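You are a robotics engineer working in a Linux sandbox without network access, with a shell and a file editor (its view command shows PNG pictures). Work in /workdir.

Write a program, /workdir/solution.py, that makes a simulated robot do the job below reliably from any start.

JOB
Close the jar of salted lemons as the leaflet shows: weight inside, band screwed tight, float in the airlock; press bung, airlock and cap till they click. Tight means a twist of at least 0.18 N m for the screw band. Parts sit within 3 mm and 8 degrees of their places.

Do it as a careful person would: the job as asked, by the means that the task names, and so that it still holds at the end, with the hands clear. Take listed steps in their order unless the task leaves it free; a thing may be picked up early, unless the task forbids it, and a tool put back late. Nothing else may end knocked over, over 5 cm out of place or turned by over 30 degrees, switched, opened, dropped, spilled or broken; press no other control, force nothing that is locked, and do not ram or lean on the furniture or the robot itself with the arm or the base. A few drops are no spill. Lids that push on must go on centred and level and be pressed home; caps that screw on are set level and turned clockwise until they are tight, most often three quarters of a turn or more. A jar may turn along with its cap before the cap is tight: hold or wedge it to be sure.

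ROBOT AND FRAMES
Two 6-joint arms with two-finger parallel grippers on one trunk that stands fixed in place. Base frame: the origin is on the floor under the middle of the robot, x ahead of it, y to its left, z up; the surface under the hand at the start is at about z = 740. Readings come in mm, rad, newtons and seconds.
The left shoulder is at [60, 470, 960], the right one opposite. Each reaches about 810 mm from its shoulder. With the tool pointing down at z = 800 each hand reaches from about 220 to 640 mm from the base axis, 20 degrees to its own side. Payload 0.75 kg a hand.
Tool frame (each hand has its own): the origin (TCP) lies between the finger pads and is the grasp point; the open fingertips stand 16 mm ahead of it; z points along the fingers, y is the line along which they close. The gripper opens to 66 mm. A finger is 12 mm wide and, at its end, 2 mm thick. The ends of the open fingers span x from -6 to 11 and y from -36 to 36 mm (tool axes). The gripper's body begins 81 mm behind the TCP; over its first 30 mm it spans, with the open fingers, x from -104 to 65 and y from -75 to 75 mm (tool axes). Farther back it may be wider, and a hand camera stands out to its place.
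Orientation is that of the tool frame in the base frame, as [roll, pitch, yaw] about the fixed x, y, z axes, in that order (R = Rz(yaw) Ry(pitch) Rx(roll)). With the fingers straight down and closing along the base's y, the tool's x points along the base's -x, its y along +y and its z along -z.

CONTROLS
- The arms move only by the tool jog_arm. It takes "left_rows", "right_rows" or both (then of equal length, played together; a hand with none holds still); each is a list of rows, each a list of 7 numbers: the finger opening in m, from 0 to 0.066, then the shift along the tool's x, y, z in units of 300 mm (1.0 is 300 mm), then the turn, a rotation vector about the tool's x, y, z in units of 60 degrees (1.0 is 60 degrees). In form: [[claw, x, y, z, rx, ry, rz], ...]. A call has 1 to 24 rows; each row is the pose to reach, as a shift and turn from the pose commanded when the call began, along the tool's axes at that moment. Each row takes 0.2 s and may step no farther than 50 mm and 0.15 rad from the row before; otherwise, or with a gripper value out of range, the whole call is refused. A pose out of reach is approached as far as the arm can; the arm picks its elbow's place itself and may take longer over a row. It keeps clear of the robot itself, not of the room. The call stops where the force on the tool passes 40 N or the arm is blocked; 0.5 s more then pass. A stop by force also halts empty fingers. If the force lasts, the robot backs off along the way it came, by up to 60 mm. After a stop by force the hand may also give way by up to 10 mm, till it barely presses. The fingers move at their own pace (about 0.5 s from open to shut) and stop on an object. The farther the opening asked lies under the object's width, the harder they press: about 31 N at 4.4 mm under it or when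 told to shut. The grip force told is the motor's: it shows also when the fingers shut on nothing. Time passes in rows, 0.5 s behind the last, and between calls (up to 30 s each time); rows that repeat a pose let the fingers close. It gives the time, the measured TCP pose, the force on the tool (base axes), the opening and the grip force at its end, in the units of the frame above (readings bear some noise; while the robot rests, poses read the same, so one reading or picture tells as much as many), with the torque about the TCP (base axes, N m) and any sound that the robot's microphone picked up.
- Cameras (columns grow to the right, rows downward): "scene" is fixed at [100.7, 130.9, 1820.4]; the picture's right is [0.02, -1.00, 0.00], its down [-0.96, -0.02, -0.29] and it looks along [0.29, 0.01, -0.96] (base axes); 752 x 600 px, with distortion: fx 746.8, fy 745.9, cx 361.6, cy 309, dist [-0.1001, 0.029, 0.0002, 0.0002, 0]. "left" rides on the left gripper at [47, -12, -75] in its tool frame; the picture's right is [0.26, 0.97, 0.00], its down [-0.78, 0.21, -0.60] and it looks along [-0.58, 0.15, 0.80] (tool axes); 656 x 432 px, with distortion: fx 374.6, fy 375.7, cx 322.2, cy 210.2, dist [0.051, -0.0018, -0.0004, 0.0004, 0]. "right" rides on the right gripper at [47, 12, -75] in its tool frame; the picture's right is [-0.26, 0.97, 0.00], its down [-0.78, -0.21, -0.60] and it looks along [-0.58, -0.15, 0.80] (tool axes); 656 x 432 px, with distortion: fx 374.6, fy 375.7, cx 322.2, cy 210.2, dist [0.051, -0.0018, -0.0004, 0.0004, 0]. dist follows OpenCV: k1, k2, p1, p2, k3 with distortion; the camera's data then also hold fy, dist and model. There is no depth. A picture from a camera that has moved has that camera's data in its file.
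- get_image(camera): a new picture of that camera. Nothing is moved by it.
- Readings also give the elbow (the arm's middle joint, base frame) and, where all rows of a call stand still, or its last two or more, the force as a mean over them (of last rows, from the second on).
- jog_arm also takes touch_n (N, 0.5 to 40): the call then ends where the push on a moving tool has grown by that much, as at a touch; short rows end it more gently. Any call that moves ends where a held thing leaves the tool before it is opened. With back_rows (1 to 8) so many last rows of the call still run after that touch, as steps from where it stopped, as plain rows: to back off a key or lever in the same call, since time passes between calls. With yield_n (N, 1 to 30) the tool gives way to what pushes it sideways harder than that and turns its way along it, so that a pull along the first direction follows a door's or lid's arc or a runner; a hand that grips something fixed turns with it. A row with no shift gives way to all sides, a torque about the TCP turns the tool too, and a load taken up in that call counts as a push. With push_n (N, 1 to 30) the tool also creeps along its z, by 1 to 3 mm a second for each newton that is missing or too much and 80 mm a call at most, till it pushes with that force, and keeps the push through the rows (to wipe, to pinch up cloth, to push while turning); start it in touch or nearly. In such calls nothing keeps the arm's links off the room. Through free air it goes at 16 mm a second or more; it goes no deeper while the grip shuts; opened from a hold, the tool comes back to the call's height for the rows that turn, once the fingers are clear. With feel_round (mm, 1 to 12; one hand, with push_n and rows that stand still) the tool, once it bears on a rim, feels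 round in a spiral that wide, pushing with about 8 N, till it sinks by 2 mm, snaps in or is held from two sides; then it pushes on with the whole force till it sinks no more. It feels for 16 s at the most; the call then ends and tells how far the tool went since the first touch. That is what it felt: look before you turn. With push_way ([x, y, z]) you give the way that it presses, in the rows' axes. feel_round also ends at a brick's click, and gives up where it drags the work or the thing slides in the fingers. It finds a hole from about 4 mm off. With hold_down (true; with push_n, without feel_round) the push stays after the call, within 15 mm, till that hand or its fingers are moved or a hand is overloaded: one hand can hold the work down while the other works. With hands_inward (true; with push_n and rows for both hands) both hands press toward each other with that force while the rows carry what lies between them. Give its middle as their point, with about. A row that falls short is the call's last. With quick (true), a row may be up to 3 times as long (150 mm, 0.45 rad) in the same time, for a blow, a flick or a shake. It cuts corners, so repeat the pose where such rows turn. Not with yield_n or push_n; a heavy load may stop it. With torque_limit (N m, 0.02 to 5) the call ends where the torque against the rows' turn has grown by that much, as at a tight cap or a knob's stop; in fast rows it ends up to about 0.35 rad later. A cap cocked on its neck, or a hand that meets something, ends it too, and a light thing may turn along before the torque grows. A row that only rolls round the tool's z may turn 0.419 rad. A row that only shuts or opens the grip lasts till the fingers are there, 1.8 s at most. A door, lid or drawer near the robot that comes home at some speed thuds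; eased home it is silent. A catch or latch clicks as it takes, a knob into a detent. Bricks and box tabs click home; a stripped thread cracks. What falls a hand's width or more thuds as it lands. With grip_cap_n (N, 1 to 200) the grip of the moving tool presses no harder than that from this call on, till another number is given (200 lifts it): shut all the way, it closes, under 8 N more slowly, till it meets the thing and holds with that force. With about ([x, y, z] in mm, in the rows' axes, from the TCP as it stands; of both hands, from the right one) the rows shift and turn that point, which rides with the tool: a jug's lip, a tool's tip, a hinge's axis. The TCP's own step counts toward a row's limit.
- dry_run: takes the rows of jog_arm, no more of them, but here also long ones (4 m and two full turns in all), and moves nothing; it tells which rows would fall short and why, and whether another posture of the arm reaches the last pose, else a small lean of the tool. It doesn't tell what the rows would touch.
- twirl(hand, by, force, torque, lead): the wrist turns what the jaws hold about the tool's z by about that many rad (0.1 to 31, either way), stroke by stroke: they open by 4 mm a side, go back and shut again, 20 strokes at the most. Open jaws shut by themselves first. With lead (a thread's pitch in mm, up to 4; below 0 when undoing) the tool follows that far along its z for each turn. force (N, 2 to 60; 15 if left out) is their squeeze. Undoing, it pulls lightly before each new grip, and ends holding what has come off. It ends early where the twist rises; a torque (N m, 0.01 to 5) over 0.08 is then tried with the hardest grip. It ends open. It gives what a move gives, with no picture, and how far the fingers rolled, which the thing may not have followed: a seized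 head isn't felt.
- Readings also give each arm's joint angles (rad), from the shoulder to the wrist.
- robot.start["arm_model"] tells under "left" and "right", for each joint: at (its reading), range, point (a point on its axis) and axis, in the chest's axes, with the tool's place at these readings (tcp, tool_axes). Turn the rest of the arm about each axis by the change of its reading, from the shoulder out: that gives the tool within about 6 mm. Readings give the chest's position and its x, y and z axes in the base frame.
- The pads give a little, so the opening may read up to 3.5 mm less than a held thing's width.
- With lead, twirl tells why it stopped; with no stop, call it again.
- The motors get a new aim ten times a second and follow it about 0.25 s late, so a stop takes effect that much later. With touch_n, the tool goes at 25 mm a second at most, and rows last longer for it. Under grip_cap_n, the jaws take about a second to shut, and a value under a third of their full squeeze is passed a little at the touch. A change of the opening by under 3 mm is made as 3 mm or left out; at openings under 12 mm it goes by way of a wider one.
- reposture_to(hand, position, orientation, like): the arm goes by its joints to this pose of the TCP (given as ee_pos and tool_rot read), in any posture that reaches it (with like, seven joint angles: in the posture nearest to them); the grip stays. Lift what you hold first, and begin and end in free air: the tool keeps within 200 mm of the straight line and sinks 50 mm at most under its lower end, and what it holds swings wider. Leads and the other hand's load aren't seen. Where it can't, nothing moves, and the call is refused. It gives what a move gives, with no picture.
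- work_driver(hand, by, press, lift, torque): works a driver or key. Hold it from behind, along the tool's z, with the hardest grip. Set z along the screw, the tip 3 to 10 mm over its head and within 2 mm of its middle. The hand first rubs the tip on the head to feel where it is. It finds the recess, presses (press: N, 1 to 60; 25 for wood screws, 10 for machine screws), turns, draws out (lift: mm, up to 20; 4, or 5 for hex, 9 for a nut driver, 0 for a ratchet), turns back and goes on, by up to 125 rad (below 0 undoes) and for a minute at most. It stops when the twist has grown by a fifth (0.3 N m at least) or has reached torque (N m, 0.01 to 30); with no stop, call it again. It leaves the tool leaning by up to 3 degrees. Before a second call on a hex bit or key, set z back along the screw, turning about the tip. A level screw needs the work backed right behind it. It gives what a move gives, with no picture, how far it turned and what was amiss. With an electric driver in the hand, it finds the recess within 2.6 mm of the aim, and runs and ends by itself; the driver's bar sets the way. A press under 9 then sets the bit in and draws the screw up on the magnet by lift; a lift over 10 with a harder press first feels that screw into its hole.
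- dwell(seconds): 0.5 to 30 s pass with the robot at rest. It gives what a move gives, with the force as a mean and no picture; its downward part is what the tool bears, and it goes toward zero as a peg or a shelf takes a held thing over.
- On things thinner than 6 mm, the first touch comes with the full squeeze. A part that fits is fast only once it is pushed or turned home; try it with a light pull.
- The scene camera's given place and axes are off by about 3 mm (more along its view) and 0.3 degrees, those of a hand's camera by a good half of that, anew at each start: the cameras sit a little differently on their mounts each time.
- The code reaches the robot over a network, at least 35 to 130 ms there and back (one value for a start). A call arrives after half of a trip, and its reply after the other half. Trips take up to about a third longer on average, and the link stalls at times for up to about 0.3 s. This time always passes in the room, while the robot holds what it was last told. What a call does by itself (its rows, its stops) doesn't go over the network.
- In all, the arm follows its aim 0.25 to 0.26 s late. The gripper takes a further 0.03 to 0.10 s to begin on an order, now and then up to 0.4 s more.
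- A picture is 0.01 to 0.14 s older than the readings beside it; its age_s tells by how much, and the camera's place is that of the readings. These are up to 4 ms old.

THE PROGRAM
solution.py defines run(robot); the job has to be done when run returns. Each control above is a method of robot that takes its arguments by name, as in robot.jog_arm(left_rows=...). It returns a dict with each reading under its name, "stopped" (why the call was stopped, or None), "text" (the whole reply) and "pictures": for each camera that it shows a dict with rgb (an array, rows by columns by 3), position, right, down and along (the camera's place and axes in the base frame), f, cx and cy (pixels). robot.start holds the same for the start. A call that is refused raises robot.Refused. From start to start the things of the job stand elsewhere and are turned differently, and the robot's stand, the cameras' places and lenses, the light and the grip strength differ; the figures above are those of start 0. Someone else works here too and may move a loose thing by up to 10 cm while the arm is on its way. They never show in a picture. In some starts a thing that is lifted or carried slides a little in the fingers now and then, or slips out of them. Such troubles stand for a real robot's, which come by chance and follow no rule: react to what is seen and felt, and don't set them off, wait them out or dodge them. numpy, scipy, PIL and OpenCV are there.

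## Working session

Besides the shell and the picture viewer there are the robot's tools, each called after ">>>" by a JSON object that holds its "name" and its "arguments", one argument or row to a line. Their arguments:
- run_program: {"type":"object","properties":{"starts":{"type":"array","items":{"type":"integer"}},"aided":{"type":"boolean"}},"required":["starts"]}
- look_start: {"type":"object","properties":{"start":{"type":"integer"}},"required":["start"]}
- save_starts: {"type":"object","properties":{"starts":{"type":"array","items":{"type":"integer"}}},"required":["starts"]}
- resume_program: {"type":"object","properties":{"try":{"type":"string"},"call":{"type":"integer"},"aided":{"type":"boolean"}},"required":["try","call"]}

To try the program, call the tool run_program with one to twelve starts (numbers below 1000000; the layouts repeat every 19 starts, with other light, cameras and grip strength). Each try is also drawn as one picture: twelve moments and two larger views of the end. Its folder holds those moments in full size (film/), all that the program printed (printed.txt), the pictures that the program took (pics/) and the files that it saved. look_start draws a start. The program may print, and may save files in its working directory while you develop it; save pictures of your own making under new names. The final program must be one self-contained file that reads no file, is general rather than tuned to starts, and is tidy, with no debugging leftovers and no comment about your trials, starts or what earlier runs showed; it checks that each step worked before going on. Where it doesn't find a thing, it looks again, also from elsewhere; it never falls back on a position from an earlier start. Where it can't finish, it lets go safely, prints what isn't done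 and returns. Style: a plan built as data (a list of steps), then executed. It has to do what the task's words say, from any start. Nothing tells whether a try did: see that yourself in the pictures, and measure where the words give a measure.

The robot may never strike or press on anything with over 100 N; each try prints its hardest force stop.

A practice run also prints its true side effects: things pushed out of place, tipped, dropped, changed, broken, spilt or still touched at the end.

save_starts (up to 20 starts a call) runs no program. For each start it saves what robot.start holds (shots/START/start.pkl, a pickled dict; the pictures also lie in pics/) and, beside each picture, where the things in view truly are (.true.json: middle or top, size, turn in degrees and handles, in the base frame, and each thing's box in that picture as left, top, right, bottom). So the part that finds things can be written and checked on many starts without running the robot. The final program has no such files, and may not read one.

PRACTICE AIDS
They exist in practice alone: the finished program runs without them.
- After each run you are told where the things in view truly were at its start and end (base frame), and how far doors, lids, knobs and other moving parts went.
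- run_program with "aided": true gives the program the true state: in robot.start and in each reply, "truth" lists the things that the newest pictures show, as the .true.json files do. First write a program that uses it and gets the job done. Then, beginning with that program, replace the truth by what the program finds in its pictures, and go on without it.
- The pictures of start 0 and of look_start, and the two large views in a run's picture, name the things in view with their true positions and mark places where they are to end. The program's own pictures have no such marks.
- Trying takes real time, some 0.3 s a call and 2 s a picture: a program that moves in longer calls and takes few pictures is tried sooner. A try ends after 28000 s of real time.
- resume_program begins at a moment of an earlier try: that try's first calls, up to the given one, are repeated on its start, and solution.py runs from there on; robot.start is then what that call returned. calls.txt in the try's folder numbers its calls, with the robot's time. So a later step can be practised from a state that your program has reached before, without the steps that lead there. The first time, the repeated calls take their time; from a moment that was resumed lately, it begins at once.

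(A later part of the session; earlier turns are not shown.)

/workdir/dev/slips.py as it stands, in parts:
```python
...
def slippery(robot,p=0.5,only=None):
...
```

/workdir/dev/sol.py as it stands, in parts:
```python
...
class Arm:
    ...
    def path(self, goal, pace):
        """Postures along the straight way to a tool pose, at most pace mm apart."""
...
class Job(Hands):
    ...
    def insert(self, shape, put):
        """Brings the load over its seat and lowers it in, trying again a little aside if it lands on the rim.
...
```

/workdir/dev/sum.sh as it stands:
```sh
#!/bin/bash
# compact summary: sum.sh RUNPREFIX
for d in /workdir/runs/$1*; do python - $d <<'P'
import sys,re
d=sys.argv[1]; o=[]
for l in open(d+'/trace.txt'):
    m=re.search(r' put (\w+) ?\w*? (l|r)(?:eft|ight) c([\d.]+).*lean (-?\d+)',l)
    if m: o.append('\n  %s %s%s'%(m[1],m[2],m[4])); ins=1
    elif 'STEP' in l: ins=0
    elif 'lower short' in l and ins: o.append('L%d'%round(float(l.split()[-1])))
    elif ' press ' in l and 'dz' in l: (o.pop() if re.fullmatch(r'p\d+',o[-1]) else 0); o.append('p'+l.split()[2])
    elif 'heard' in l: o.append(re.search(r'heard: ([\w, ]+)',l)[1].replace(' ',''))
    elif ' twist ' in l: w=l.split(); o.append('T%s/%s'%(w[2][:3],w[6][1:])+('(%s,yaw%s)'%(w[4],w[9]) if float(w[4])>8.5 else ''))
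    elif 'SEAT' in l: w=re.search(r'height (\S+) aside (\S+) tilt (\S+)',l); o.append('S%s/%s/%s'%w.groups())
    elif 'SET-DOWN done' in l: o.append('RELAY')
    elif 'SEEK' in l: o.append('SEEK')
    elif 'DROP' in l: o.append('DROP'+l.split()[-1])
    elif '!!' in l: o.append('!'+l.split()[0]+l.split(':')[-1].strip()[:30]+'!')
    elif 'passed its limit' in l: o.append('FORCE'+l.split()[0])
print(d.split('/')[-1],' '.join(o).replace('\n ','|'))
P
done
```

```bash
cd /workdir && sh dev/sum.sh 068; for d in runs/068*; do echo $d; cat $d/printed.txt | head -5; done; cat dev/harness.py | head -120; cat dev/slips.py
```

```text
068_start1100 | weight l-23 L0 S107.6/1.2/1.7 | lid r-40 L1 S129.3/0.2/0.3 | band l-25 L-1 L1 S129.0/0.5/1.0 T2.2/.19 T2.2/.22 T2.2/.18 T2.1/.21(8.80,yaw-80.0) T0.9/.57(9.77,yaw-85.0) T0.1/.57(9.92,yaw-89.0) S122.9/0.8/0.1 | bung l24 L1 L0 p8 S140.1/0.9/0.3 p16 snap p18 S138.9/0.4/0.6 | airlock l-70 L0 L1 p12 snap p14 S143.6/0.6/0.6 | float l26 L1 S168.6/2.6/0.6 | cap r47 L-4 S195.6/0.6/0.8 p6 snap p8 S195.1/0.5/1.0
068_start1101 | weight l-35 L-2 S105.7/1.6/0.1 !#71the lid isn't where it was! SEEK | lid r16 L2 S129.4/0.8/0.7 | band r-14 L0 L1 S128.2/0.2/0.4 T2.7/.16 T2.8/.15 T2.7/.14 T1.5/.66(9.92,yaw80.0) T0.0/.45(9.98,yaw78.0) S122.3/0.3/0.7 | bung l32 L-2 L-1 p8 S140.0/0.7/0.6 p16 snap p18 S138.2/1.0/0.6 | airlock l-81 L-1 L-1 p12 snap p14 S143.0/0.5/0.2 | float r29 L-5 S167.2/0.6/1.6 | cap r16 L2 S195.9/0.6/0.2 p8 snap,pop p10 snap p12 S194.4/0.5/0.3
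068_start1102 | weight l-7 L0 S105.1/0.4/0.7 | lid r-31 L2 S129.5/0.6/0.4 | band l-30 L4 L4 L0 L1 S127.9/0.5/0.4 T5.7/.12 T3.9/.61(9.73,yaw107.0) T0.0/.74(9.74,yaw107.0) S122.4/0.4/0.4 | bung l7 L1 L-1 p8 S139.6/1.3/0.4 p14 snap p16 S138.3/0.8/0.6 SEEK | airlock l-80 L1 L0 p10 snap p12 S143.7/0.7/0.6 | float r45 L1 S168.4/0.4/1.9 | cap l16 L-2 S196.9/0.2/1.2 p4 snap p6 S194.4/0.9/1.1
068_start1103 | weight l-40 L-2 S106.3/1.1/1.4 | lid r-39 L1 S129.4/0.1/0.3 | band r-41 L-1 L1 S128.6/0.5/0.4 T1.3/.17 T1.3/.18 T1.2/.20 T1.3/.17 T1.3/.17 T1.2/.19 T1.3/.18(9.08,yaw-31.0) T0.4/.50(9.57,yaw-32.0) T0.2/.51(9.85,yaw-39.0) S122.5/0.9/0.2 | bung l32 L-2 L0 p8 S140.1/0.6/0.2 p14 snap p16 S138.7/0.5/0.3 RELAY | airlock l-91 L-2 L0 p10 snap p12 S143.3/0.5/0.3 | float l45 L-2 S168.4/0.4/1.3 | cap r48 L-2 S195.1/0.4/0.6 p4 snap p6 S196.4/1.7/0.8
068_start1104 | weight l-40 L-4 S106.3/1.2/0.9 | lid l-24 L1 S129.7/0.5/0.9 RELAY | band l-14 L1 L1 S128.6/0.3/0.4 T5.8/.16 T3.9/.64(9.73,yaw-31.0) T0.1/.89(9.84,yaw-31.0) S123.1/0.3/0.6 !#276the bung isn't where it was! SEEK RELAY | bung l41 L-2 L0 p8 S140.1/0.9/0.8 p16 snap p18 S138.7/0.6/0.5 | airlock l-90 L-2 L0 p12 snap p14 S144.0/0.8/0.2 | float l50 L1 S168.1/1.5/2.2 RELAY | cap l16 L1 S194.9/1.9/0.9 p6 snap p8 S194.1/0.9/1.0
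068_start1105 | weight l-15 L2 S106.9/0.4/1.0 | lid l-16 L2 S130.9/1.3/0.9 | band r-14 L2 L0 L1 S128.8/0.4/0.5 T4.0/.15 T4.2/.13 T1.3/.66(9.61,yaw122.0) T0.1/.56(9.75,yaw121.0) S122.8/0.2/0.3 | bung l7 L-3 L-1 p8 S138.7/1.8/0.7 p14 snap p16 S138.2/1.4/1.2 | airlock l-71 L-1 L-1 p12 snap p14 S143.7/0.3/0.2 | float l21 L1 S167.6/2.0/5.0 | cap r16 L-1 S197.3/0.3/0.3 p6 snap p8 S193.7/1.4/0.9
runs/068_start1100
runs/068_start1101
#71 place the lid: the lid isn't where it was
runs/068_start1102
runs/068_start1103
runs/068_start1104
#276 place the bung: the bung isn't where it was
runs/068_start1105
"""dev only: traces a Job, saves its state for resuming, draws overlays"""
import sys, os, pickle, time, glob, traceback, builtins; sys.path.insert(0,'/workdir/dev')
import sol; from sol import *
np.set_printoptions(precision=1,suppress=True,linewidth=200)
NAMES={'jar':'lemon jar','weight':'brown weight','lid':'white jar lid','float':'orange float','band':'screw band','bung':'red bung','airlock cup':'airlock cup','cap':'green airlock cap'}
class G: n=0; truth={}; job=None; tiles=[]; tracks=[]; log=[]; f=None; brief=[]
def log(*a):
    if G.f is None: G.f=open('trace.txt','w')
    print('#%d'%G.n,*a,file=G.f,flush=True)
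def both(*a): log('!!',*a); print('#%d'%G.n,*a)
class Proxy:
    def __init__(s,r): s.r=r; s.start=r.start; s.Refused=r.Refused; s.note(r.start)
    def note(s,r):
        for t in r.get('truth') or []:
            old=G.truth.get(t['name']); G.truth[t['name']]=t
            held=G.job and G.job.load and NAMES[G.job.load.shape.name]
            if old and 'centre' in t and t['name']!=held:
                d=np.subtract(t['centre'],old['centre'])
                if np.abs(d).max()>3: log('TRUE-MOVE',t['name'],old['centre'],'->',t['centre'])
    def __getattr__(s,k):
        f=getattr(s.r,k)
        def g(**kw):
            G.n+=1
            try: r=f(**kw)
            except s.r.Refused as e: G.n-=1; log(k,'REFUSED',e); raise
            s.note(r); G.last=r
            extra=[l for l in r.get('text','').split('\n') if l and not l.startswith(('time_s','left_','right_','chest','truth','left joints','right joints','stopped in','stops so far')) and (k!='get_image' or 'heard' in l)]
            if r.get('stopped') or extra: log('EVENT',k,(r.get('stopped') or '').replace('; the commanded pose is now the measured one',''),[e[:160] for e in extra])
            return r
        return g
def wrap_(cls,name,after=None,before=None):
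    f=getattr(cls,name)
    def g(*a,**k):
        if before: before(*a,**k)
        r=f(*a,**k)
        if after: after(r,*a,**k)
        return r
    setattr(cls,name,staticmethod(g) if isinstance(cls.__dict__.get(name),staticmethod) else g)
def on_rec(r,pic,shape,exps,others=()):
    if not G.job or len(G.job.room.blocks)<2: return
    exp,cov=exps[0]
    G.tracks.append(dict(n=G.n,shape=shape.name,exp=exp,cov=cov,exps=exps,squash=shape.squash,others=[(a.name,b) for a,b in others],mount=pic.mount,opening=pic.opening,r=r and tuple(r)))
    R=pic.mount[:3,:3] if pic.mount is not None else np.eye(3)
    if r: log('  see %s q%.2f sh%.2f d'%(shape.name,r.quality,r.shown),R@(r.pose-exp)[:3],'tilt',np.degrees(R@(r.pose-exp)[3:]),'rng %d'%np.linalg.norm(r.pose[:3]))
    else: log('  see %s NONE'%shape.name)
wrap_(Picture,'recognise',on_rec)
wrap_(Arm,'move',lambda r,arm,goal,*a,**k: log('    move z%.1f off'%(carry(goal,FINGERTIP)[2]-TABLE),r,'F',np.array(arm.reply[arm.hand+'_ft_force'])))
wrap_(Arm,"lower",lambda r,arm,goal: log("    lower short %.1f"%r))
wrap_(Arm,'press',lambda r,arm,goal,f,pt: log('    press %d dz %.1f'%(f,(arm.tool-goal)[2,3]),'F',np.array(arm.reply[arm.hand+'_ft_force'])))
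wrap_(Arm,'grip',lambda r,arm,w,**k: w<1 and log('  grip width %.1f'%arm.width))
wrap_(Workplace,'travel',lambda r,job,arm,q: log('  travel %s gap %.0f'%(arm.hand,r),q))
wrap_(Arm,'read',lambda r,arm,rep: G.log.append(dict(n=G.n,hand=arm.hand,aim=getattr(arm,'aim',None),q=arm.q,F=rep[arm.hand+'_ft_force'],M=rep[arm.hand+'_torque'],w=arm.width,stopped=rep.get('stopped'),held=G.job and G.job.load and G.job.load[0].name)))
def show(st): return st and '%s c%.1f w%d lean %d head %d open %d q%s'%(st.hand,st.cost,st.grip.width,round(np.degrees(st.lean)),round(np.degrees(st.heading)),st.opening,st.q)
def cmp_truth(job):
    log('  est-truth',*['%s%s'%(sh.name[-4:],p[:3]-G.truth[NAMES[sh.name]]['centre']) for sh,p in job.world.parts() if NAMES[sh.name] in G.truth])
INIT=Job.__init__
wrap_(Job,'__init__',lambda r,job,robot: setattr(G,'job',job))
wrap_(Workplace,'survey',lambda r,job: (cmp_truth(job),log('SURVEY',len(job.room.blocks),'blocks; missing',[s.name for s in SHAPES if s not in job.world.placed])))
wrap_(Workplace,'seek',lambda r,job,sh: log('FOUND',sh.name,job.world.pose(sh),G.truth.get(NAMES[sh.name],{}).get('centre')),lambda job,sh: log('SEEK',sh.name))
wrap_(Hands,'take_hold',None,lambda job,sh,st,*a,**k: log(' take',sh.name,show(st)))
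wrap_(Hands,'set_down',lambda r,job,*a: log('SET-DOWN done'),lambda job,*a: log('SET-DOWN',job.load.shape.name))
wrap_(Job,'insert',None,lambda job,sh,st: log(' put',sh.name,show(st)))
wrap_(Job,'twist',lambda r,job,arm,p: log(' twist %.2f total %.2f M %.2f fr %.2f'%(r[0],job.turned+r[0],r[1],job.friction),G.truth.get('lemon jar',{}).get('yaw'),G.truth.get('lemon jar',{}).get('centre')))
def on_seat(r,job,arm,sh,lo,hi):
    log('SEAT %s height %.1f aside %.1f tilt %.1f'%(sh.name,*r),G.truth.get(NAMES[sh.name],{}).get('centre'))
wrap_(Job,'check_seat',on_seat)
for act in ('place','press','screw'):
    wrap_(Job,act,lambda r,job,sh: cmp_truth(job),lambda job,sh,act=act: (save(job),log('STEP',act,sh.name)))
sol.print=both
class Pk(pickle.Pickler):
    def persistent_id(s,o):
        if isinstance(o,Shape): return ('shape',o.name)
        if isinstance(o,Proxy): return ('robot',)
        if isinstance(o,Picture): return ('none',)
        if o is FROM_ABOVE: return ('above',)
def save(job,**extra):
    Pk(open('state_%d.pkl'%G.n,'wb')).dump((job,extra,G.truth))
def load(path,robot):
    class U(pickle.Unpickler):
        def persistent_load(s,p): return robot if p[0]=='robot' else None if p[0]=='none' else FROM_ABOVE if p[0]=='above' else next(a for a in SHAPES if a.name==p[1])
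    job,extra,G.truth=U(open(path,'rb')).load(); G.n=int(path.split('_')[-1][:-4]); G.job=job; return job,extra
def finish():
    pickle.dump(G.tracks,open('tracks.pkl','wb')); pickle.dump(G.log,open('log.pkl','wb'))
def traced(robot,state=None):
    robot=Proxy(robot)
    try:
        if state:
            job,_=load(state,robot); robot.start=pickle.load(open('/workdir/shots/0/start.pkl','rb'))
            Job.survey=lambda s: None; Job.__init__=lambda s,r: None; Job.__new__=lambda c,*a: job
            fresh=object.__new__(Job); INIT(fresh,robot)
            for k,v in fresh.__dict__.items(): job.__dict__.setdefault(k,v)
            for h,a in job.arms.items():
                for k,v in fresh.arms[h].__dict__.items(): a.__dict__.setdefault(k,v)
        sol.run(robot)
    except Exception: both(traceback.format_exc()[-700:])
    finally: finish(); log('END cpu %.0f'%time.process_time())
"""dev: lets parts fall at random moments"""
from harness import *
import harness
def slippery(robot,p=0.5,only=None):
    rng=np.random.default_rng(int(robot.start['pictures']['scene']['rgb'].sum())%100000)
    todo={s:int(rng.integers(0,5)) for s in SHAPES[1:] if (rng.random()<p if only is None else s in only)}
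    def tick(arm):
        job=G.job
        if job and job.load and job.load.arm is arm and job.load.shape in todo and not getattr(G,'busy',0):
            sh=job.load.shape; todo[sh]-=1
            if todo[sh]<0:
                del todo[sh]; G.busy=1; w=arm.width
                arm.grip(min(66,w+7)); arm.grip(0.0); G.busy=0
                log('!! DROP:',sh.name[-6:],'z%d'%(arm.tool[2,3]-TABLE))
    wrap_(Arm,'swing_to',lambda r,arm,*a: tick(arm)); wrap_(Arm,'move',lambda r,arm,*a: tick(arm))
    traced(robot)
```

View /workdir/runs/068_start1103/film.png

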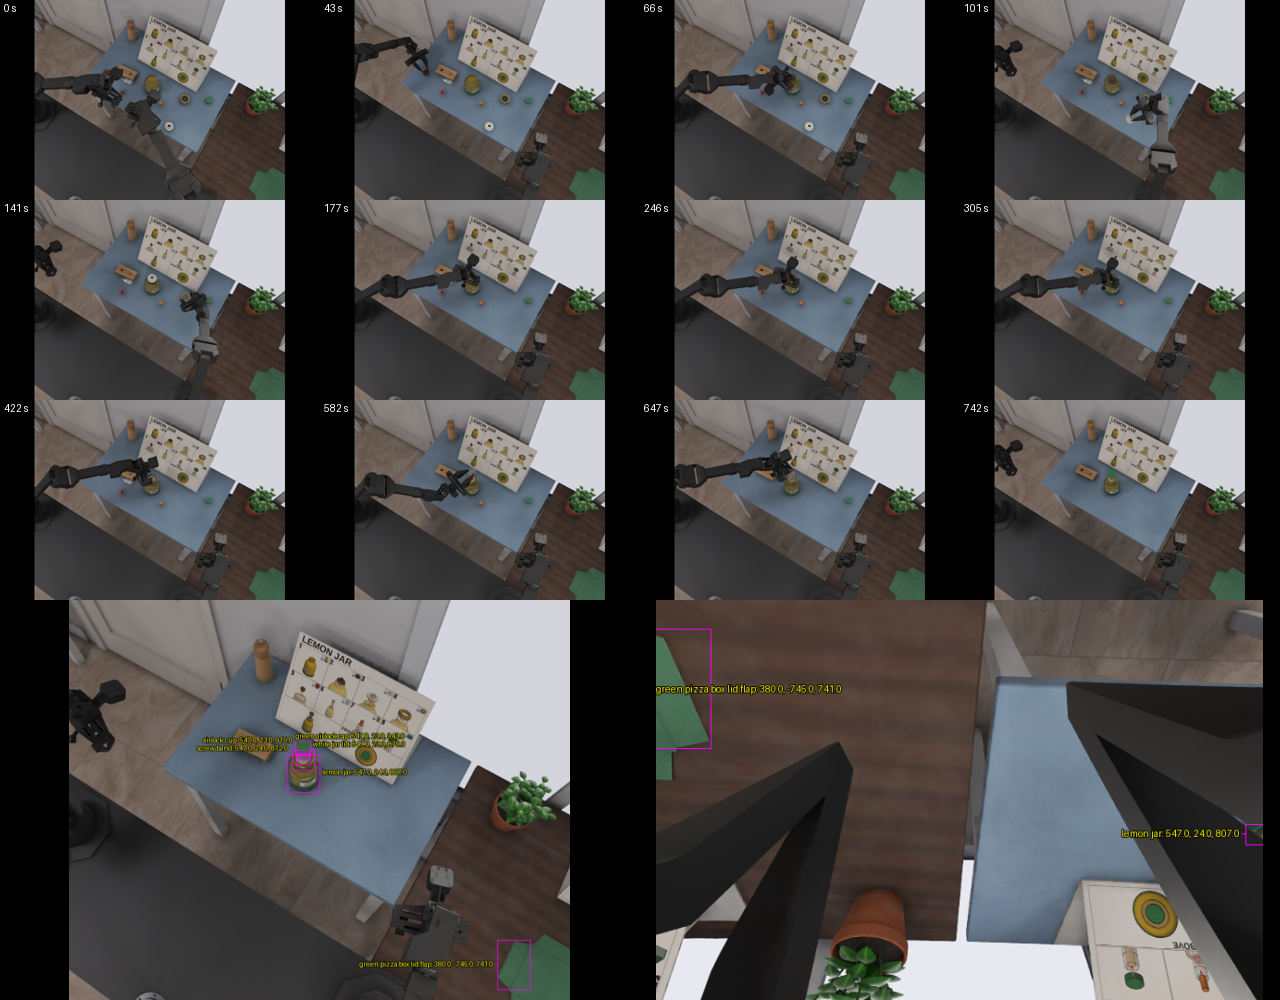

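```bash
cd /workdir && python - <<'E'
import cv2,glob
fs=sorted(glob.glob('runs/068_start1103/pics/*scene.png'))
print(fs[:3])
import json,numpy as np
im=cv2.imread('start0/pics/000_scene.png')
print(im.shape)
fs=sorted(glob.glob('runs/068_start1105/pics/*.png'))
print(len(fs), fs[:14])
E
ls tmp | head -50
```

```text
['runs/068_start1103/pics/000_scene.png', 'runs/068_start1103/pics/003_scene.png']
(600, 752, 3)
85 ['runs/068_start1105/pics/000_left.png', 'runs/068_start1105/pics/000_right.png', 'runs/068_start1105/pics/000_scene.png', 'runs/068_start1105/pics/003_scene.png', 'runs/068_start1105/pics/005_left.png', 'runs/068_start1105/pics/007_left.png', 'runs/068_start1105/pics/009_left.png', 'runs/068_start1105/pics/012_left.png', 'runs/068_start1105/pics/015_right.png', 'runs/068_start1105/pics/017_right.png', 'runs/068_start1105/pics/020_right.png', 'runs/068_start1105/pics/022_right.png', 'runs/068_start1105/pics/029_left.png', 'runs/068_start1105/pics/032_left.png']
a.png
a.txt
b.png
b.txt
ba.pkl
fing.pkl
job19.pkl
job20.pkl
job21.pkl
job22.pkl
job23.pkl
job24.pkl
job25.pkl
job26.pkl
job27.pkl
job28.pkl
job29.pkl
job30.pkl
job31.pkl
job32.pkl
job33.pkl
job34.pkl
job35.pkl
job36.pkl
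job37.pkl
m0.png
m1.png
m2.png
m3.png
m4.png
o1.txt
seeks0.pkl
seeks1.pkl
v.png
```

```bash
cd /workdir && python - <<'E'
import cv2,glob,numpy as np
fs=sorted(glob.glob('runs/068_start1105/pics/*.png'))
ims=[cv2.imread(f) for f in fs if f.endswith(('007_left.png','017_right.png','005_left.png','015_right.png'))]
cv2.imwrite('tmp/v.png',np.vstack([np.hstack(ims[:2]),np.hstack(ims[2:])]))
E
```

```text
(no output)
```

View /workdir/tmp/v.png

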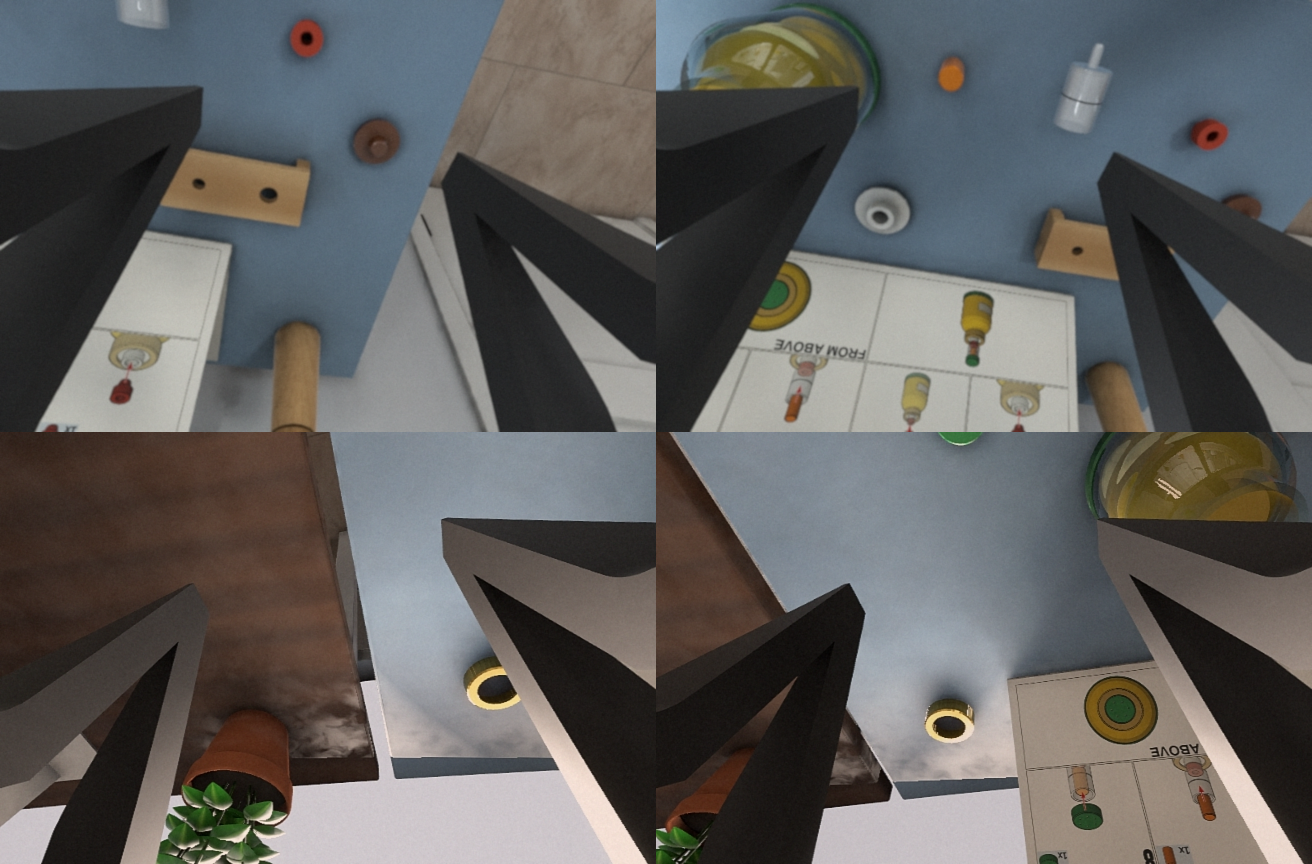

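```bash
cd /workdir && cat > solution.py <<'E'
import sys; sys.path.insert(0,'/workdir/dev')
from slips import slippery
def run(robot): slippery(robot,0.3)
E
```

```text
(no output)
```

>>> {"name": "run_program", "arguments": {
  "starts": [1106,1107,1108,1109],
  "aided": true
}}

```text
start 1106: the program ran to its end; ended at 757 s after 564 calls; force stops 0; side effects: fj lid on the floor; picture: runs/069_start1106/film.png
truly, at the start (base frame, mm): lemon jar middle [379.0, 125.0, 807.0], turned -29.0 degrees; brown weight middle [480.0, -85.0, 751.0], turned -140.0 degrees; white jar lid middle [357.0, -140.0, 750.0], turned -114.0 degrees; orange float middle [497.0, 123.0, 756.0], turned -6.0 degrees; screw band middle [457.0, -208.0, 749.0], turned 135.0 degrees; red bung middle [531.0, 337.0, 750.0], turned -45.0 degrees; airlock cup middle [495.0, 412.0, 756.0], turned -150.0 degrees; green airlock cap middle [562.0, -242.0, 746.0], turned -157.0 degrees; airlock drainer middle [480.0, 280.0, 754.0], turned -90.0 degrees; leaflet middle [661.0, 60.0, 873.0], turned -90.0 degrees
truly, at the end (base frame, mm): lemon jar middle [379.0, 124.0, 807.0], turned -29.0 degrees; brown weight middle [378.0, 126.0, 855.0], turned -59.0 degrees; orange float middle [497.0, 123.0, 756.0], turned -6.0 degrees; screw band middle [457.0, -208.0, 749.0], turned 135.0 degrees; red bung middle [531.0, 337.0, 750.0], turned -45.0 degrees; airlock cup middle [495.0, 412.0, 756.0], turned -150.0 degrees; green airlock cap middle [562.0, -242.0, 746.0], turned -157.0 degrees; airlock drainer middle [480.0, 280.0, 754.0], turned -90.0 degrees; green pizza box lid flap middle [280.0, -695.0, 741.0], turned to 0.0 degrees (shut 90.0, open 0.0)
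truly, parts that move: green pizza box lid flap turns from 90 (shut) to 0 (open) degrees: 0 at the start, 0 to 0 on the way, 0 at the end
#93 place the lid: the lid has slipped out
#142 place the lid: the lid isn't on the jar
#170 place the lid: the lid isn't on the jar
#215 place the lid: the lid isn't on the jar
#270 place the lid: the lid isn't on the jar
#308 place the lid: the lid isn't on the jar
#336 place the lid: the lid isn't on the jar
#383 place the lid: the lid isn't on the jar
#411 place the lid: the lid isn't on the jar
#456 place the lid: the lid isn't on the jar
#503 place the lid: the lid isn't on the jar
#559 place the lid: the lid isn't on the jar
#559 Giving up: Setback("the lid isn't on the jar")
#561 Not done: place the lid
#561 Not done: place the band
#561 Not done: screw the band
#561 Not done: place the bung
#561 Not done: press the bung
#561 Not done: place the airlock cup
#561 Not done: press the airlock cup
#561 Not done: place the float
#561 Not done: place the cap
#561 Not done: press the cap

start 1107: the program ran to its end; ended at 1573 s after 1299 calls; force stops 0; side effects: none; picture: runs/069_start1107/film.png
truly, at the start (base frame, mm): lemon jar middle [455.0, -79.0, 807.0], turned -143.0 degrees; brown weight middle [399.0, 206.0, 751.0], turned 169.0 degrees; white jar lid middle [333.0, -139.0, 750.0], turned -177.0 degrees; orange float middle [359.0, -20.0, 756.0], turned 178.0 degrees; screw band middle [353.0, 68.0, 749.0], turned 179.0 degrees; red bung middle [410.0, 285.0, 750.0], turned 131.0 degrees; airlock cup middle [447.0, 93.0, 756.0], turned -26.0 degrees; green airlock cap middle [488.0, -242.0, 746.0], turned 48.0 degrees; airlock drainer middle [480.0, 230.0, 754.0], turned -90.0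 degrees; leaflet middle [638.0, -20.0, 873.0], turned -89.0 degrees; salt mill middle [690.0, 320.0, 830.0], turned -90.0 degrees
truly, at the end (base frame, mm): lemon jar middle [460.0, -79.0, 807.0], turned -139.0 degrees; white jar lid middle [461.0, -79.0, 879.0], turned -77.0 degrees; orange float middle [476.0, 102.0, 749.0], turned 166.0 degrees; screw band middle [460.0, -79.0, 872.0], turned -39.0 degrees; red bung middle [461.0, -79.0, 890.0], turned 114.0 degrees; airlock cup middle [461.0, -79.0, 915.0], turned 170.0 degrees; green airlock cap middle [461.0, -79.0, 943.0], turned -154.0 degrees; airlock drainer middle [480.0, 230.0, 754.0], turned -90.0 degrees; green pizza box lid flap middle [280.0, -745.0, 741.0], turned to 0.0 degrees (shut 90.0, open 0.0)
truly, parts that move: green pizza box lid flap turns from 90 (shut) to 0 (open) degrees: 0 at the start, 0 to 0 on the way, 0 at the end
#90 place the lid: the lid has slipped out
#160 place the band: the band has slipped out
#477 place the float: the float isn't where it was
#512 place the float: stopped (right hand): the held thing left the tool; the commanded pose is now the measured one
#541 place the float: the float sits askew
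#552 place the float: the fingers didn't get the float
#559 place the float: the float isn't where it was
#609 place the cap: the cap has slipped out
#782 place the cap: the cap doesn't go in
#889 place the cap: the arm doesn't reach there
#958 place the cap: the cap sits askew
#969 place the cap: the fingers didn't get the cap
#975 place the cap: the cap isn't where it was
#1139 place the cap: the cap doesn't go in
#1186 place the cap: the cap isn't where it was

start 1108: the program ran to its end; ended at 899 s after 776 calls; force stops 0; side effects: fj bell on the floor; picture: runs/069_start1108/film.png
truly, at the start (base frame, mm): lemon jar middle [438.0, 112.0, 807.0], turned 75.0 degrees; brown weight middle [444.0, 12.0, 751.0], turned 5.0 degrees; white jar lid middle [364.0, -46.0, 750.0], turned 175.0 degrees; orange float middle [516.0, 20.0, 756.0], turned 94.0 degrees; screw band middle [637.0, -230.0, 749.0], turned 110.0 degrees; red bung middle [513.0, 405.0, 750.0], turned 170.0 degrees; airlock cup middle [440.0, -97.0, 756.0], turned 76.0 degrees; green airlock cap middle [478.0, -92.0, 746.0], turned 119.0 degrees; airlock drainer middle [530.0, 280.0, 754.0], turned -90.0 degrees; leaflet middle [711.0, 60.0, 873.0], turned -90.0 degrees
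truly, at the end (base frame, mm): lemon jar middle [439.0, 112.0, 807.0], turned 74.0 degrees; white jar lid middle [439.0, 113.0, 879.0], turned 114.0 degrees; screw band middle [439.0, 112.0, 872.0], turned 2.0 degrees; red bung middle [439.0, 113.0, 890.0], turned 138.0 degrees; airlock cup middle [439.0, 113.0, 915.0], turned 64.0 degrees; green airlock cap middle [478.0, -92.0, 746.0], turned 119.0 degrees; green pizza box lid flap middle [330.0, -695.0, 741.0], turned to 0.0 degrees (shut 90.0, open 0.0); airlock drainer middle [530.0, 280.0, 754.0], turned -90.0 degrees
truly, parts that move: green pizza box lid flap turns from 90 (shut) to 0 (open) degrees: 0 at the start, 0 to 0 on the way, 0 at the end
#26 place the weight: the weight isn't where it was
#67 place the weight: the weight has slipped out
#326 place the bung: the bung has slipped out
#470 place the float: the float has slipped out
#500 place the float: the float isn't on the jar
#527 place the float: the float isn't on the jar
#554 place the float: the float isn't on the jar
#581 place the float: the float isn't on the jar
#608 place the float: the float isn't on the jar
#635 place the float: the float isn't on the jar
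#662 place the float: the float isn't on the jar
#689 place the float: the float isn't on the jar
#716 place the float: the float isn't on the jar
#743 place the float: the float isn't on the jar
#770 place the float: the float isn't on the jar
#770 Giving up: Setback("the float isn't on the jar")
#771 Not done: place the float
#771 Not done: place the cap
#771 Not done: press the cap

start 1109: the program ran to its end; ended at 774 s after 616 calls; force stops 0; side effects: none; picture: runs/069_start1109/film.png
truly, at the start (base frame, mm): lemon jar middle [514.0, -44.0, 807.0], turned -9.0 degrees; brown weight middle [355.0, 21.0, 751.0], turned -103.0 degrees; white jar lid middle [402.0, -78.0, 750.0], turned 89.0 degrees; orange float middle [536.0, 149.0, 756.0], turned 87.0 degrees; screw band middle [379.0, -238.0, 749.0], turned 136.0 degrees; red bung middle [457.0, 102.0, 750.0], turned -24.0 degrees; airlock cup middle [572.0, 209.0, 756.0], turned 160.0 degrees; green airlock cap middle [518.0, -144.0, 746.0], turned -72.0 degrees; airlock drainer middle [539.0, 250.0, 754.0], turned -122.0 degrees
truly, at the end (base frame, mm): lemon jar middle [512.0, -49.0, 807.0], turned -13.0 degrees; white jar lid middle [511.0, -49.0, 879.0], turned 136.0 degrees; orange float middle [510.0, -47.0, 926.0], turned -16.0 degrees; screw band middle [512.0, -49.0, 872.0], turned -21.0 degrees; red bung middle [511.0, -49.0, 890.0], turned -86.0 degrees; airlock cup middle [511.0, -49.0, 915.0], turned -62.0 degrees; green airlock cap middle [511.0, -49.0, 943.0], turned -94.0 degrees; green pizza box lid flap middle [330.0, -695.0, 741.0], turned to 0.0 degrees (shut 90.0, open 0.0); airlock drainer middle [539.0, 250.0, 754.0], turned -122.0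 degrees
truly, parts that move: green pizza box lid flap turns from 90 (shut) to 0 (open) degrees: 0 at the start, 0 to 0 on the way, 0 at the end
#100 place the band: the band isn't where it was
#544 place the cap: the cap has slipped out
```

```bash
cd /workdir && sh dev/sum.sh 069
```

```text
069_start1106 | weight r-41 L-4 S106.1/1.4/0.3 | lid r-39 thud,thud thud DROPz195 !#93the lid has slipped out! SEEK !#142the lid isn't on the jar! SEEK !#170the lid isn't on the jar! SEEK !#215the lid isn't on the jar! SEEK !#270the lid isn't on the jar! SEEK !#308the lid isn't on the jar! SEEK !#336the lid isn't on the jar! SEEK !#383the lid isn't on the jar! SEEK !#411the lid isn't on the jar! SEEK !#456the lid isn't on the jar! SEEK !#503the lid isn't on the jar! SEEK !#559the lid isn't on the jar! !#559Setback("the lid isn't on the ! !#561place the lid! !#561place the band! !#561screw the band! !#561place the bung! !#561press the bung! !#561place the airlock cup! !#561press the airlock cup! !#561place the float! !#561place the cap! !#561press the cap!
069_start1107 | weight l-40 L1 S106.1/1.0/0.4 | lid r8 thud DROPz217 !#90the lid has slipped out! SEEK | lid r-8 L1 S128.7/0.4/0.9 DROPz53 !#160the band has slipped out! SEEK | band r16 L0 L0 S129.1/0.3/0.6 T4.4/.14 T4.5/.15(9.08,yaw-142.0) T0.7/.47(9.83,yaw-145.0) T0.0/.56(9.87,yaw-145.0) S122.3/0.3/0.7 | bung l40 L-3 L0 p8 S139.4/0.6/0.8 p16 snap p18 S138.8/0.4/0.8 | airlock l-90 L0 L-1 p12 snap p14 S143.2/0.3/0.3 !#477the float isn't where it was! SEEK | float r34 !#512the held thing left the tool; ! SEEK !#541the float sits askew! !#552the fingers didn't get the flo! !#559the float isn't where it was! SEEK S166.5/5.2/1.5 | cap r15 thud,thud DROPz250 !#609the cap has slipped out! SEEK RELAY | cap l47 pop snap pop L20 L20 L18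 L20 L20 L19 RELAY !#782the cap doesn't go in! p16 snap p18 S143.3/0.5/0.3 SEEK | cap r32 pop snap L18 pop L15 !#889the arm doesn't reach there! p16 snap p18 S142.9/0.2/1.0 SEEK !#958the cap sits askew! !#969the fingers didn't get the cap! !#975the cap isn't where it was! SEEK RELAY | cap r47 L20 pop L20 L21 snap pop L20 L21 L18 RELAY !#1139the cap doesn't go in! p16 snap p18 S142.7/0.5/0.6 SEEK !#1186the cap isn't where it was! SEEK | cap l40 L5 L-4 S196.5/0.3/0.8 p4 snap p6 S194.9/0.6/0.4
069_start1108 !#26the weight isn't where it was! SEEK | weight l31 thud DROPz222 !#67the weight has slipped out! SEEK | weight l24 L0 S105.1/1.9/0.3 | lid l-16 L1 S129.3/0.5/0.7 | band r-38 L-1 L1 S128.5/1.0/0.5 T5.7/.11 T3.9/.65(9.72,yaw74.0) T0.0/.45(9.77,yaw74.0) S122.7/0.8/0.6 | bung l7 DROPz209 !#326the bung has slipped out! SEEK S143.1/2.1/2.4 p14 snap p16 S139.2/0.2/0.5 | airlock l-59 L-2 L0 p10 snap p12 S143.9/0.3/0.6 | float r55 thud,thud,thud thud,thud DROPz273 !#470the float has slipped out! SEEK !#500the float isn't on the jar! SEEK !#527the float isn't on the jar! SEEK !#554the float isn't on the jar! SEEK !#581the float isn't on the jar! SEEK !#608the float isn't on the jar! SEEK !#635the float isn't on the jar! SEEK !#662the float isn't on the jar! SEEK !#689the float isn't on the jar! SEEK !#716the float isn't on the jar! SEEK !#743the float isn't on the jar! SEEK !#770the float isn't on the jar! !#770Setback("the float isn't on th! !#771place the float! !#771place the cap! !#771press the cap!
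069_start1109 | weight r-24 L-1 S106.4/0.8/0.2 | lid r-23 L2 S129.2/0.5/0.2 !#100the band isn't where it was! SEEK | band r24 L0 L1 S128.7/0.4/0.7 T1.8/.11 T1.8/.16 T1.9/.16 T1.8/.16 T1.9/.13(9.38,yaw-11.0) T0.3/.52(9.74,yaw-11.0) T0.2/.53(10.00,yaw-13.0) S122.6/0.3/0.3 | bung l40 L-2 L0 p8 S139.8/0.7/0.2 p14 snap p16 S138.8/0.6/0.6 RELAY | airlock r-61 L-3 L0 p12 snap p14 S143.7/0.6/0.3 | float l53 L1 L1 L-2 S168.1/2.0/4.2 | cap r32 thud DROPz251 !#544the cap has slipped out! SEEK | cap r32 L-2 S197.3/0.6/0.6 p8 snap p10 S195.8/0.3/0.4
```

```bash
cd /workdir && awk '/STEP place float/{p=1} /STEP place cap/{p=0} p' runs/069_start1107/trace.txt | grep -v "est-truth" | cut -c1-170 | head -170
```

```text
#470 STEP place float
#470  take float right c0.0 w18 lean 16 head 40 open 34 q[ 1.   0.7  1.5 -0.1  0.7  0.4]
#472   travel left gap 26 [ 0.2 -0.5  2.1 -0.   1.5 -0.1]
#475   travel right gap 25 [ 1.   0.6  1.5 -0.1  0.8  0.4]
#476     move z44.0 off [ 0.4 -0.7 -0.2] F [0.2 1.2 4.3]
#477   see float NONE
#477 !! place the float: the float isn't where it was
#478     move z113.8 off [ 0.9  0.8 -1.9] F [ 1.5  2.  -6.8]
#478 STEP place float
#478 SEEK float
#480   travel right gap 29 [ 0.1 -0.5  2.1  0.   1.6 -0.2]
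#483   travel left gap 33 [ 1.2  0.6  1.2 -0.   1.2 -0.3]
#486   travel left gap 33 [ 0.2 -0.5  2.1 -0.   1.5 -0.1]
#489   travel right gap 25 [1.2 0.4 1.6 0.1 1.1 0.4]
#490 FOUND float [255.1 -31.7 756.   -0.   -0.    1. ] [254.0, -32.0, 756.0]
#490  take float right c0.3 w18 lean 32 head 140 open 34 q[ 0.9  0.7  1.6  0.8  1.  -2. ]
#494   travel right gap 25 [ 0.9  0.6  1.6  0.7  1.  -1.9]
#495     move z44.0 off [-0.7 -0.  -0.9] F [-0.5  0.6  3.9]
#496   see float q0.63 sh0.78 d [ 2.2  0.1 -0.2] tilt [ 0.   0.3 -0. ] rng 115
#497     move z39.9 off [-0.2 -0.6 -0.6] F [-0.2 -0.3  4.2]
#498   see float q0.63 sh0.89 d [0.5 0.1 0.5] tilt [-0.6  0.   0.4] rng 114
#499     move z36.9 off [-0.1  0.2  0.6] F [1.3 0.6 4.5]
#500     move z30.1 off [-0.5 -0.   0.3] F [1.5 1.1 4.6]
#501     move z26.1 off [0.2 0.9 1. ] F [-6.1 -8.3  4.2]
#501     lower short 1.0
#502   grip width 16.7
#503     move z62.0 off [ 0.1  1.8 -1.5] F [ 1.9  1.3 -8. ]
#504   see float q0.44 sh0.76 d [-0.2  0.1  0.6] tilt [-1.8  0.1  1.2] rng 106
#504  put float right c0.0 w18 lean 34 head 40 open 34 q[ 0.8  0.3  1.5 -0.   0.7  0.1]
#506   travel right gap 23 [ 0.8  0.3  1.4 -0.   0.8  1.4]
#507     move z256.8 off [-0.3 -0.4 -1.7] F [2.7 1.8 4.4]
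#508   see band q0.59 sh0.42 d [ 0.  -0.  -0.7] tilt [ 0.7 -0.  -0.1] rng 209
#508   see airlock cup q0.54 sh0.97 d [ 0.1  0.1 -1. ] tilt [-0.4 -0.5 -0.2] rng 168
#509     move z251.6 off [-0.1  0.3  0.2] F [0.  0.8 5.2]
#510   see band q0.59 sh0.43 d [ 0.1  0.2 -0.2] tilt [ 0.9  0.1 -0.1] rng 206
#510   see airlock cup q0.54 sh0.93 d [ 0.   0.1 -0.4] tilt [-0.3 -0.3 -0.1] rng 165
#511     move z271.4 off [ 0.7 -0.2 -1.7] F [ 3.1  3.1 -7. ]
#512 EVENT reposture_to stopped (right hand): the held thing left the tool ['stopped (right hand): the held thing left the tool; the commanded pose is now the measured on
#512 !! place the float: stopped (right hand): the held thing left the tool; the commanded pose is now the measured one
#513 STEP place float
#513 SEEK float
#514   travel right gap 59 [ 0.1 -0.5  2.1  0.   1.6 -0.2]
#517   travel right gap 64 [ 0.4 -0.1  1.8  0.1  1.5  0.4]
#519   travel right gap 62 [0.9 0.3 1.3 0.1 1.6 0.9]
#521   travel right gap 126 [ 0.8 -0.   1.8  0.1  1.3 -0.1]
#523   travel right gap 109 [ 0.4  0.5  1.1  0.1  1.6 -1.4]
#525   travel right gap 50 [ 0.1 -0.5  2.1  0.   1.6 -0.2]
#526   travel left gap 158 [ 0.4 -0.   1.8  0.   1.5  0.5]
#528   travel left gap 153 [0.9 0.3 1.3 0.  1.6 0.9]
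#530   travel left gap 143 [ 0.9 -0.   1.8 -0.   1.2 -0. ]
#532   travel left gap 97 [ 0.5  0.5  1.1 -0.   1.6 -1.3]
#534   travel left gap 97 [ 0.2 -0.5  2.1 -0.   1.5 -0.1]
#535   travel right gap 63 [ 0.8  0.3  1.4  0.1  1.2 -0. ]
#536   travel right gap 78 [ 0.8  0.3  1.4  0.1  1.2 -0. ]
#537   see band q0.64 sh0.68 d [ 0.4 -0.2 -0.3] tilt [-0.1  0.1  0. ] rng 245
#537   see airlock cup q0.49 sh0.97 d [ 0.5 -0.2 -0.4] tilt [ 0.3  0.5 -0.1] rng 209
#537   see bung q0.50 sh0.20 d [-0.3  0.1 -0.1] tilt [-0.1  0.1  0. ] rng 230
#537   see float q0.60 sh0.42 d [3.5 6.7 1.8] tilt [ 1.   0.1 -0.3] rng 200
#538   travel right gap 67 [ 0.6  0.4  1.2  0.1  1.3 -0.2]
#539   see airlock cup q0.43 sh0.51 d [ 0.3 -1.2  0.1] tilt [-0.2  0.1  0.1] rng 207
#539   see float NONE
#540   travel right gap 62 [ 0.9  0.4  1.2 -0.   1.3  0.2]
#541   see band q0.57 sh0.59 d [ 0.2  1.8 -0.5] tilt [ 0.3 -0.2 -0.1] rng 254
#541   see airlock cup q0.46 sh0.97 d [ 0.   0.6 -0.1] tilt [ 0.5  0.4 -0.2] rng 220
#541   see bung q0.44 sh0.23 d [-0.2  0.3  0.1] tilt [-0.   0.1  0. ] rng 241
#541   see float q0.41 sh0.51 d [ 7.5 -3.7  0.6] tilt [ 3.  -1.7 -0.9] rng 213
#541 !! place the float: the float sits askew
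#541 STEP place float
#541  take float right c1.0 w18 lean 16 head 40 open 34 q[0.7 0.5 1.3 0.1 1.  0.1]
#544   travel right gap 25 [0.7 0.4 1.3 0.1 1.1 0.1]
#545     move z211.5 off [-0.7 -0.  -0.9] F [-0.3  1.   4.7]
#546   see band q0.65 sh0.23 d [-0.7 -0.5  0.1] tilt [-0.1  0.   0. ] rng 169
#546   see airlock cup q0.38 sh0.80 d [ 0.2 -0.1 -0. ] tilt [ 0.3  0.4 -0.1] rng 132
#546   see float q0.35 sh0.43 d [-4.7 11.2  1.3] tilt [-10.    3.1   4. ] rng 124
#547     move z208.2 off [-0.4  1.3  0.1] F [-11.2 -10.1  -2.9]
#548   see band q0.61 sh0.24 d [-0.   0.   0.1] tilt [ 0.   0.1 -0. ] rng 167
#548   see airlock cup q0.42 sh0.82 d [0.1 0.1 0.4] tilt [ 0.  -0.1 -0. ] rng 129
#548   see float q0.54 sh0.25 d [ 2.  -3.8  2.1] tilt [ 1.8 -5.  -0.2] rng 121
#549     move z204.8 off [-0.2 -0.4 -1.1] F [13.4 13.4  1.4]
#550     move z196.4 off [-0.2 -0.3  2.5] F [1.2 0.4 4.9]
#551     move z192.4 off [ 0.3 -0.3 -2.9] F [0.6 1.4 5.3]
#551     lower short -2.9
#552   grip width 30.1
#552 !! place the float: the fingers didn't get the float
#554     move z258.1 off [ 0.7  0.2 -8.3] F [ 1.5  1.3 -5.9]
#554 STEP place float
#554  take float right c1.0 w18 lean 32 head 40 open 34 q[0.8 0.3 1.6 0.  0.6 0.1]
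#557   travel right gap 25 [0.8 0.3 1.6 0.  0.7 0.1]
#558     move z211.7 off [-0.6  0.7  0.3] F [0.1 0.2 5.4]
#559   see airlock cup q0.49 sh0.87 d [ 0.7 -0.5 -0.1] tilt [-0.7  0.1  0.5] rng 127
#559 !! place the float: the float isn't where it was
#560     move z282.4 off [ 0.3  0.1 -0.9] F [ 2.3  3.3 -6.8]
#560 STEP place float
#560 SEEK float
#561   travel right gap 64 [ 0.1 -0.5  2.1  0.   1.6 -0.2]
#564   travel right gap 64 [ 0.4 -0.1  1.8  0.1  1.5  0.4]
#566   travel right gap 62 [0.9 0.3 1.3 0.1 1.6 0.9]
#568   travel right gap 126 [ 0.8 -0.   1.8  0.1  1.3 -0.1]
#570   travel right gap 109 [ 0.4  0.5  1.1  0.   1.6 -1.4]
#572   travel right gap 50 [ 0.1 -0.5  2.1  0.   1.6 -0.2]
#573   travel left gap 158 [ 0.4 -0.   1.8  0.   1.5  0.5]
#575   travel left gap 153 [0.9 0.3 1.3 0.  1.6 0.9]
#577   travel left gap 143 [ 0.9 -0.   1.8 -0.   1.2 -0. ]
#579   travel left gap 97 [ 0.5  0.5  1.1 -0.   1.6 -1.3]
#581   travel left gap 97 [ 0.2 -0.5  2.1 -0.   1.5 -0.1]
#582   travel right gap 63 [ 0.8  0.3  1.4  0.1  1.2 -0. ]
#583   travel right gap 79 [ 0.8  0.3  1.4  0.1  1.2 -0. ]
#584   see band q0.65 sh0.69 d [ 0.1 -0.  -0.8] tilt [-0.2  0.1  0.1] rng 245
#584   see airlock cup q0.51 sh0.97 d [ 0.2  0.  -0.8] tilt [ 0.5  0.3 -0.2] rng 209
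#584   see bung q0.46 sh0.20 d [-0.2 -0.  -0. ] tilt [-0.1  0.   0. ] rng 230
#584   see float q0.75 sh0.24 d [3.9 4.4 2.4] tilt [ 0.8  1.2 -0.2] rng 201
#584 SEAT float height 166.5 aside 5.2 tilt 1.5 [453.0, -79.0, 955.0]
```

```bash
cd /workdir && grep -n "TRUE-MOVE" runs/069_start1107/trace.txt | cut -c1-140 | tail -20; python - <<'E'
import cv2,glob,numpy as np
d='runs/069_start1107/pics/'
ims=[]
for n in (510,537,539,541,546,548,559,584):
    f=glob.glob(d+'%03d_*.png'%n)[0]; im=cv2.imread(f); cv2.putText(im,str(n),(5,25),0,0.8,(0,255,255),2); ims.append(cv2.resize(im,None,fx=0.7,fy=0.7))
ims.append(ims[0]*0)
cv2.imwrite('tmp/v.png',np.vstack([np.hstack(ims[i:i+3]) for i in (0,3,6)]))
E
```

```text
1024:#1041 TRUE-MOVE orange float [454.0, -78.0, 955.0] -> [459.0, -80.0, 955.0]
1041:#1055 TRUE-MOVE orange float [460.0, -75.0, 955.0] -> [455.0, -77.0, 955.0]
1077:#1085 TRUE-MOVE orange float [458.0, -70.0, 955.0] -> [462.0, -75.0, 956.0]
1097:#1100 TRUE-MOVE orange float [465.0, -71.0, 954.0] -> [464.0, -75.0, 955.0]
1115:#1115 TRUE-MOVE orange float [469.0, -71.0, 955.0] -> [464.0, -74.0, 957.0]
1133:#1130 TRUE-MOVE orange float [469.0, -69.0, 955.0] -> [465.0, -73.0, 956.0]
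1191:#1185 TRUE-MOVE green airlock cap [394.0, 18.0, 747.0] -> [483.0, 31.0, 746.0]
1226:#1223 TRUE-MOVE orange float [467.0, -73.0, 955.0] -> [488.0, -69.0, 951.0]
1232:#1227 TRUE-MOVE orange float [488.0, -70.0, 951.0] -> [487.0, -69.0, 941.0]
1234:#1228 TRUE-MOVE white jar lid [461.0, -79.0, 879.0] -> [457.0, -80.0, 880.0]
1235:#1228 TRUE-MOVE orange float [487.0, -69.0, 941.0] -> [478.0, -70.0, 936.0]
1236:#1228 TRUE-MOVE red bung [461.0, -79.0, 890.0] -> [457.0, -80.0, 891.0]
1237:#1228 TRUE-MOVE airlock cup [461.0, -79.0, 915.0] -> [457.0, -80.0, 916.0]
1239:#1229 TRUE-MOVE white jar lid [457.0, -80.0, 880.0] -> [461.0, -79.0, 879.0]
1240:#1229 TRUE-MOVE orange float [478.0, -70.0, 936.0] -> [488.0, -68.0, 940.0]
1241:#1229 TRUE-MOVE red bung [457.0, -80.0, 891.0] -> [461.0, -79.0, 890.0]
1242:#1229 TRUE-MOVE airlock cup [457.0, -80.0, 916.0] -> [461.0, -79.0, 915.0]
1245:#1231 TRUE-MOVE orange float [488.0, -68.0, 939.0] -> [484.0, -68.0, 937.0]
1247:#1232 TRUE-MOVE orange float [484.0, -68.0, 937.0] -> [480.0, -69.0, 936.0]
1256:#1239 TRUE-MOVE orange float [483.0, -68.0, 933.0] -> [478.0, 101.0, 749.0]Traceback (most recent call last):
  File "<stdin>", line 5, in <module>
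IndexError: list index out of range
```

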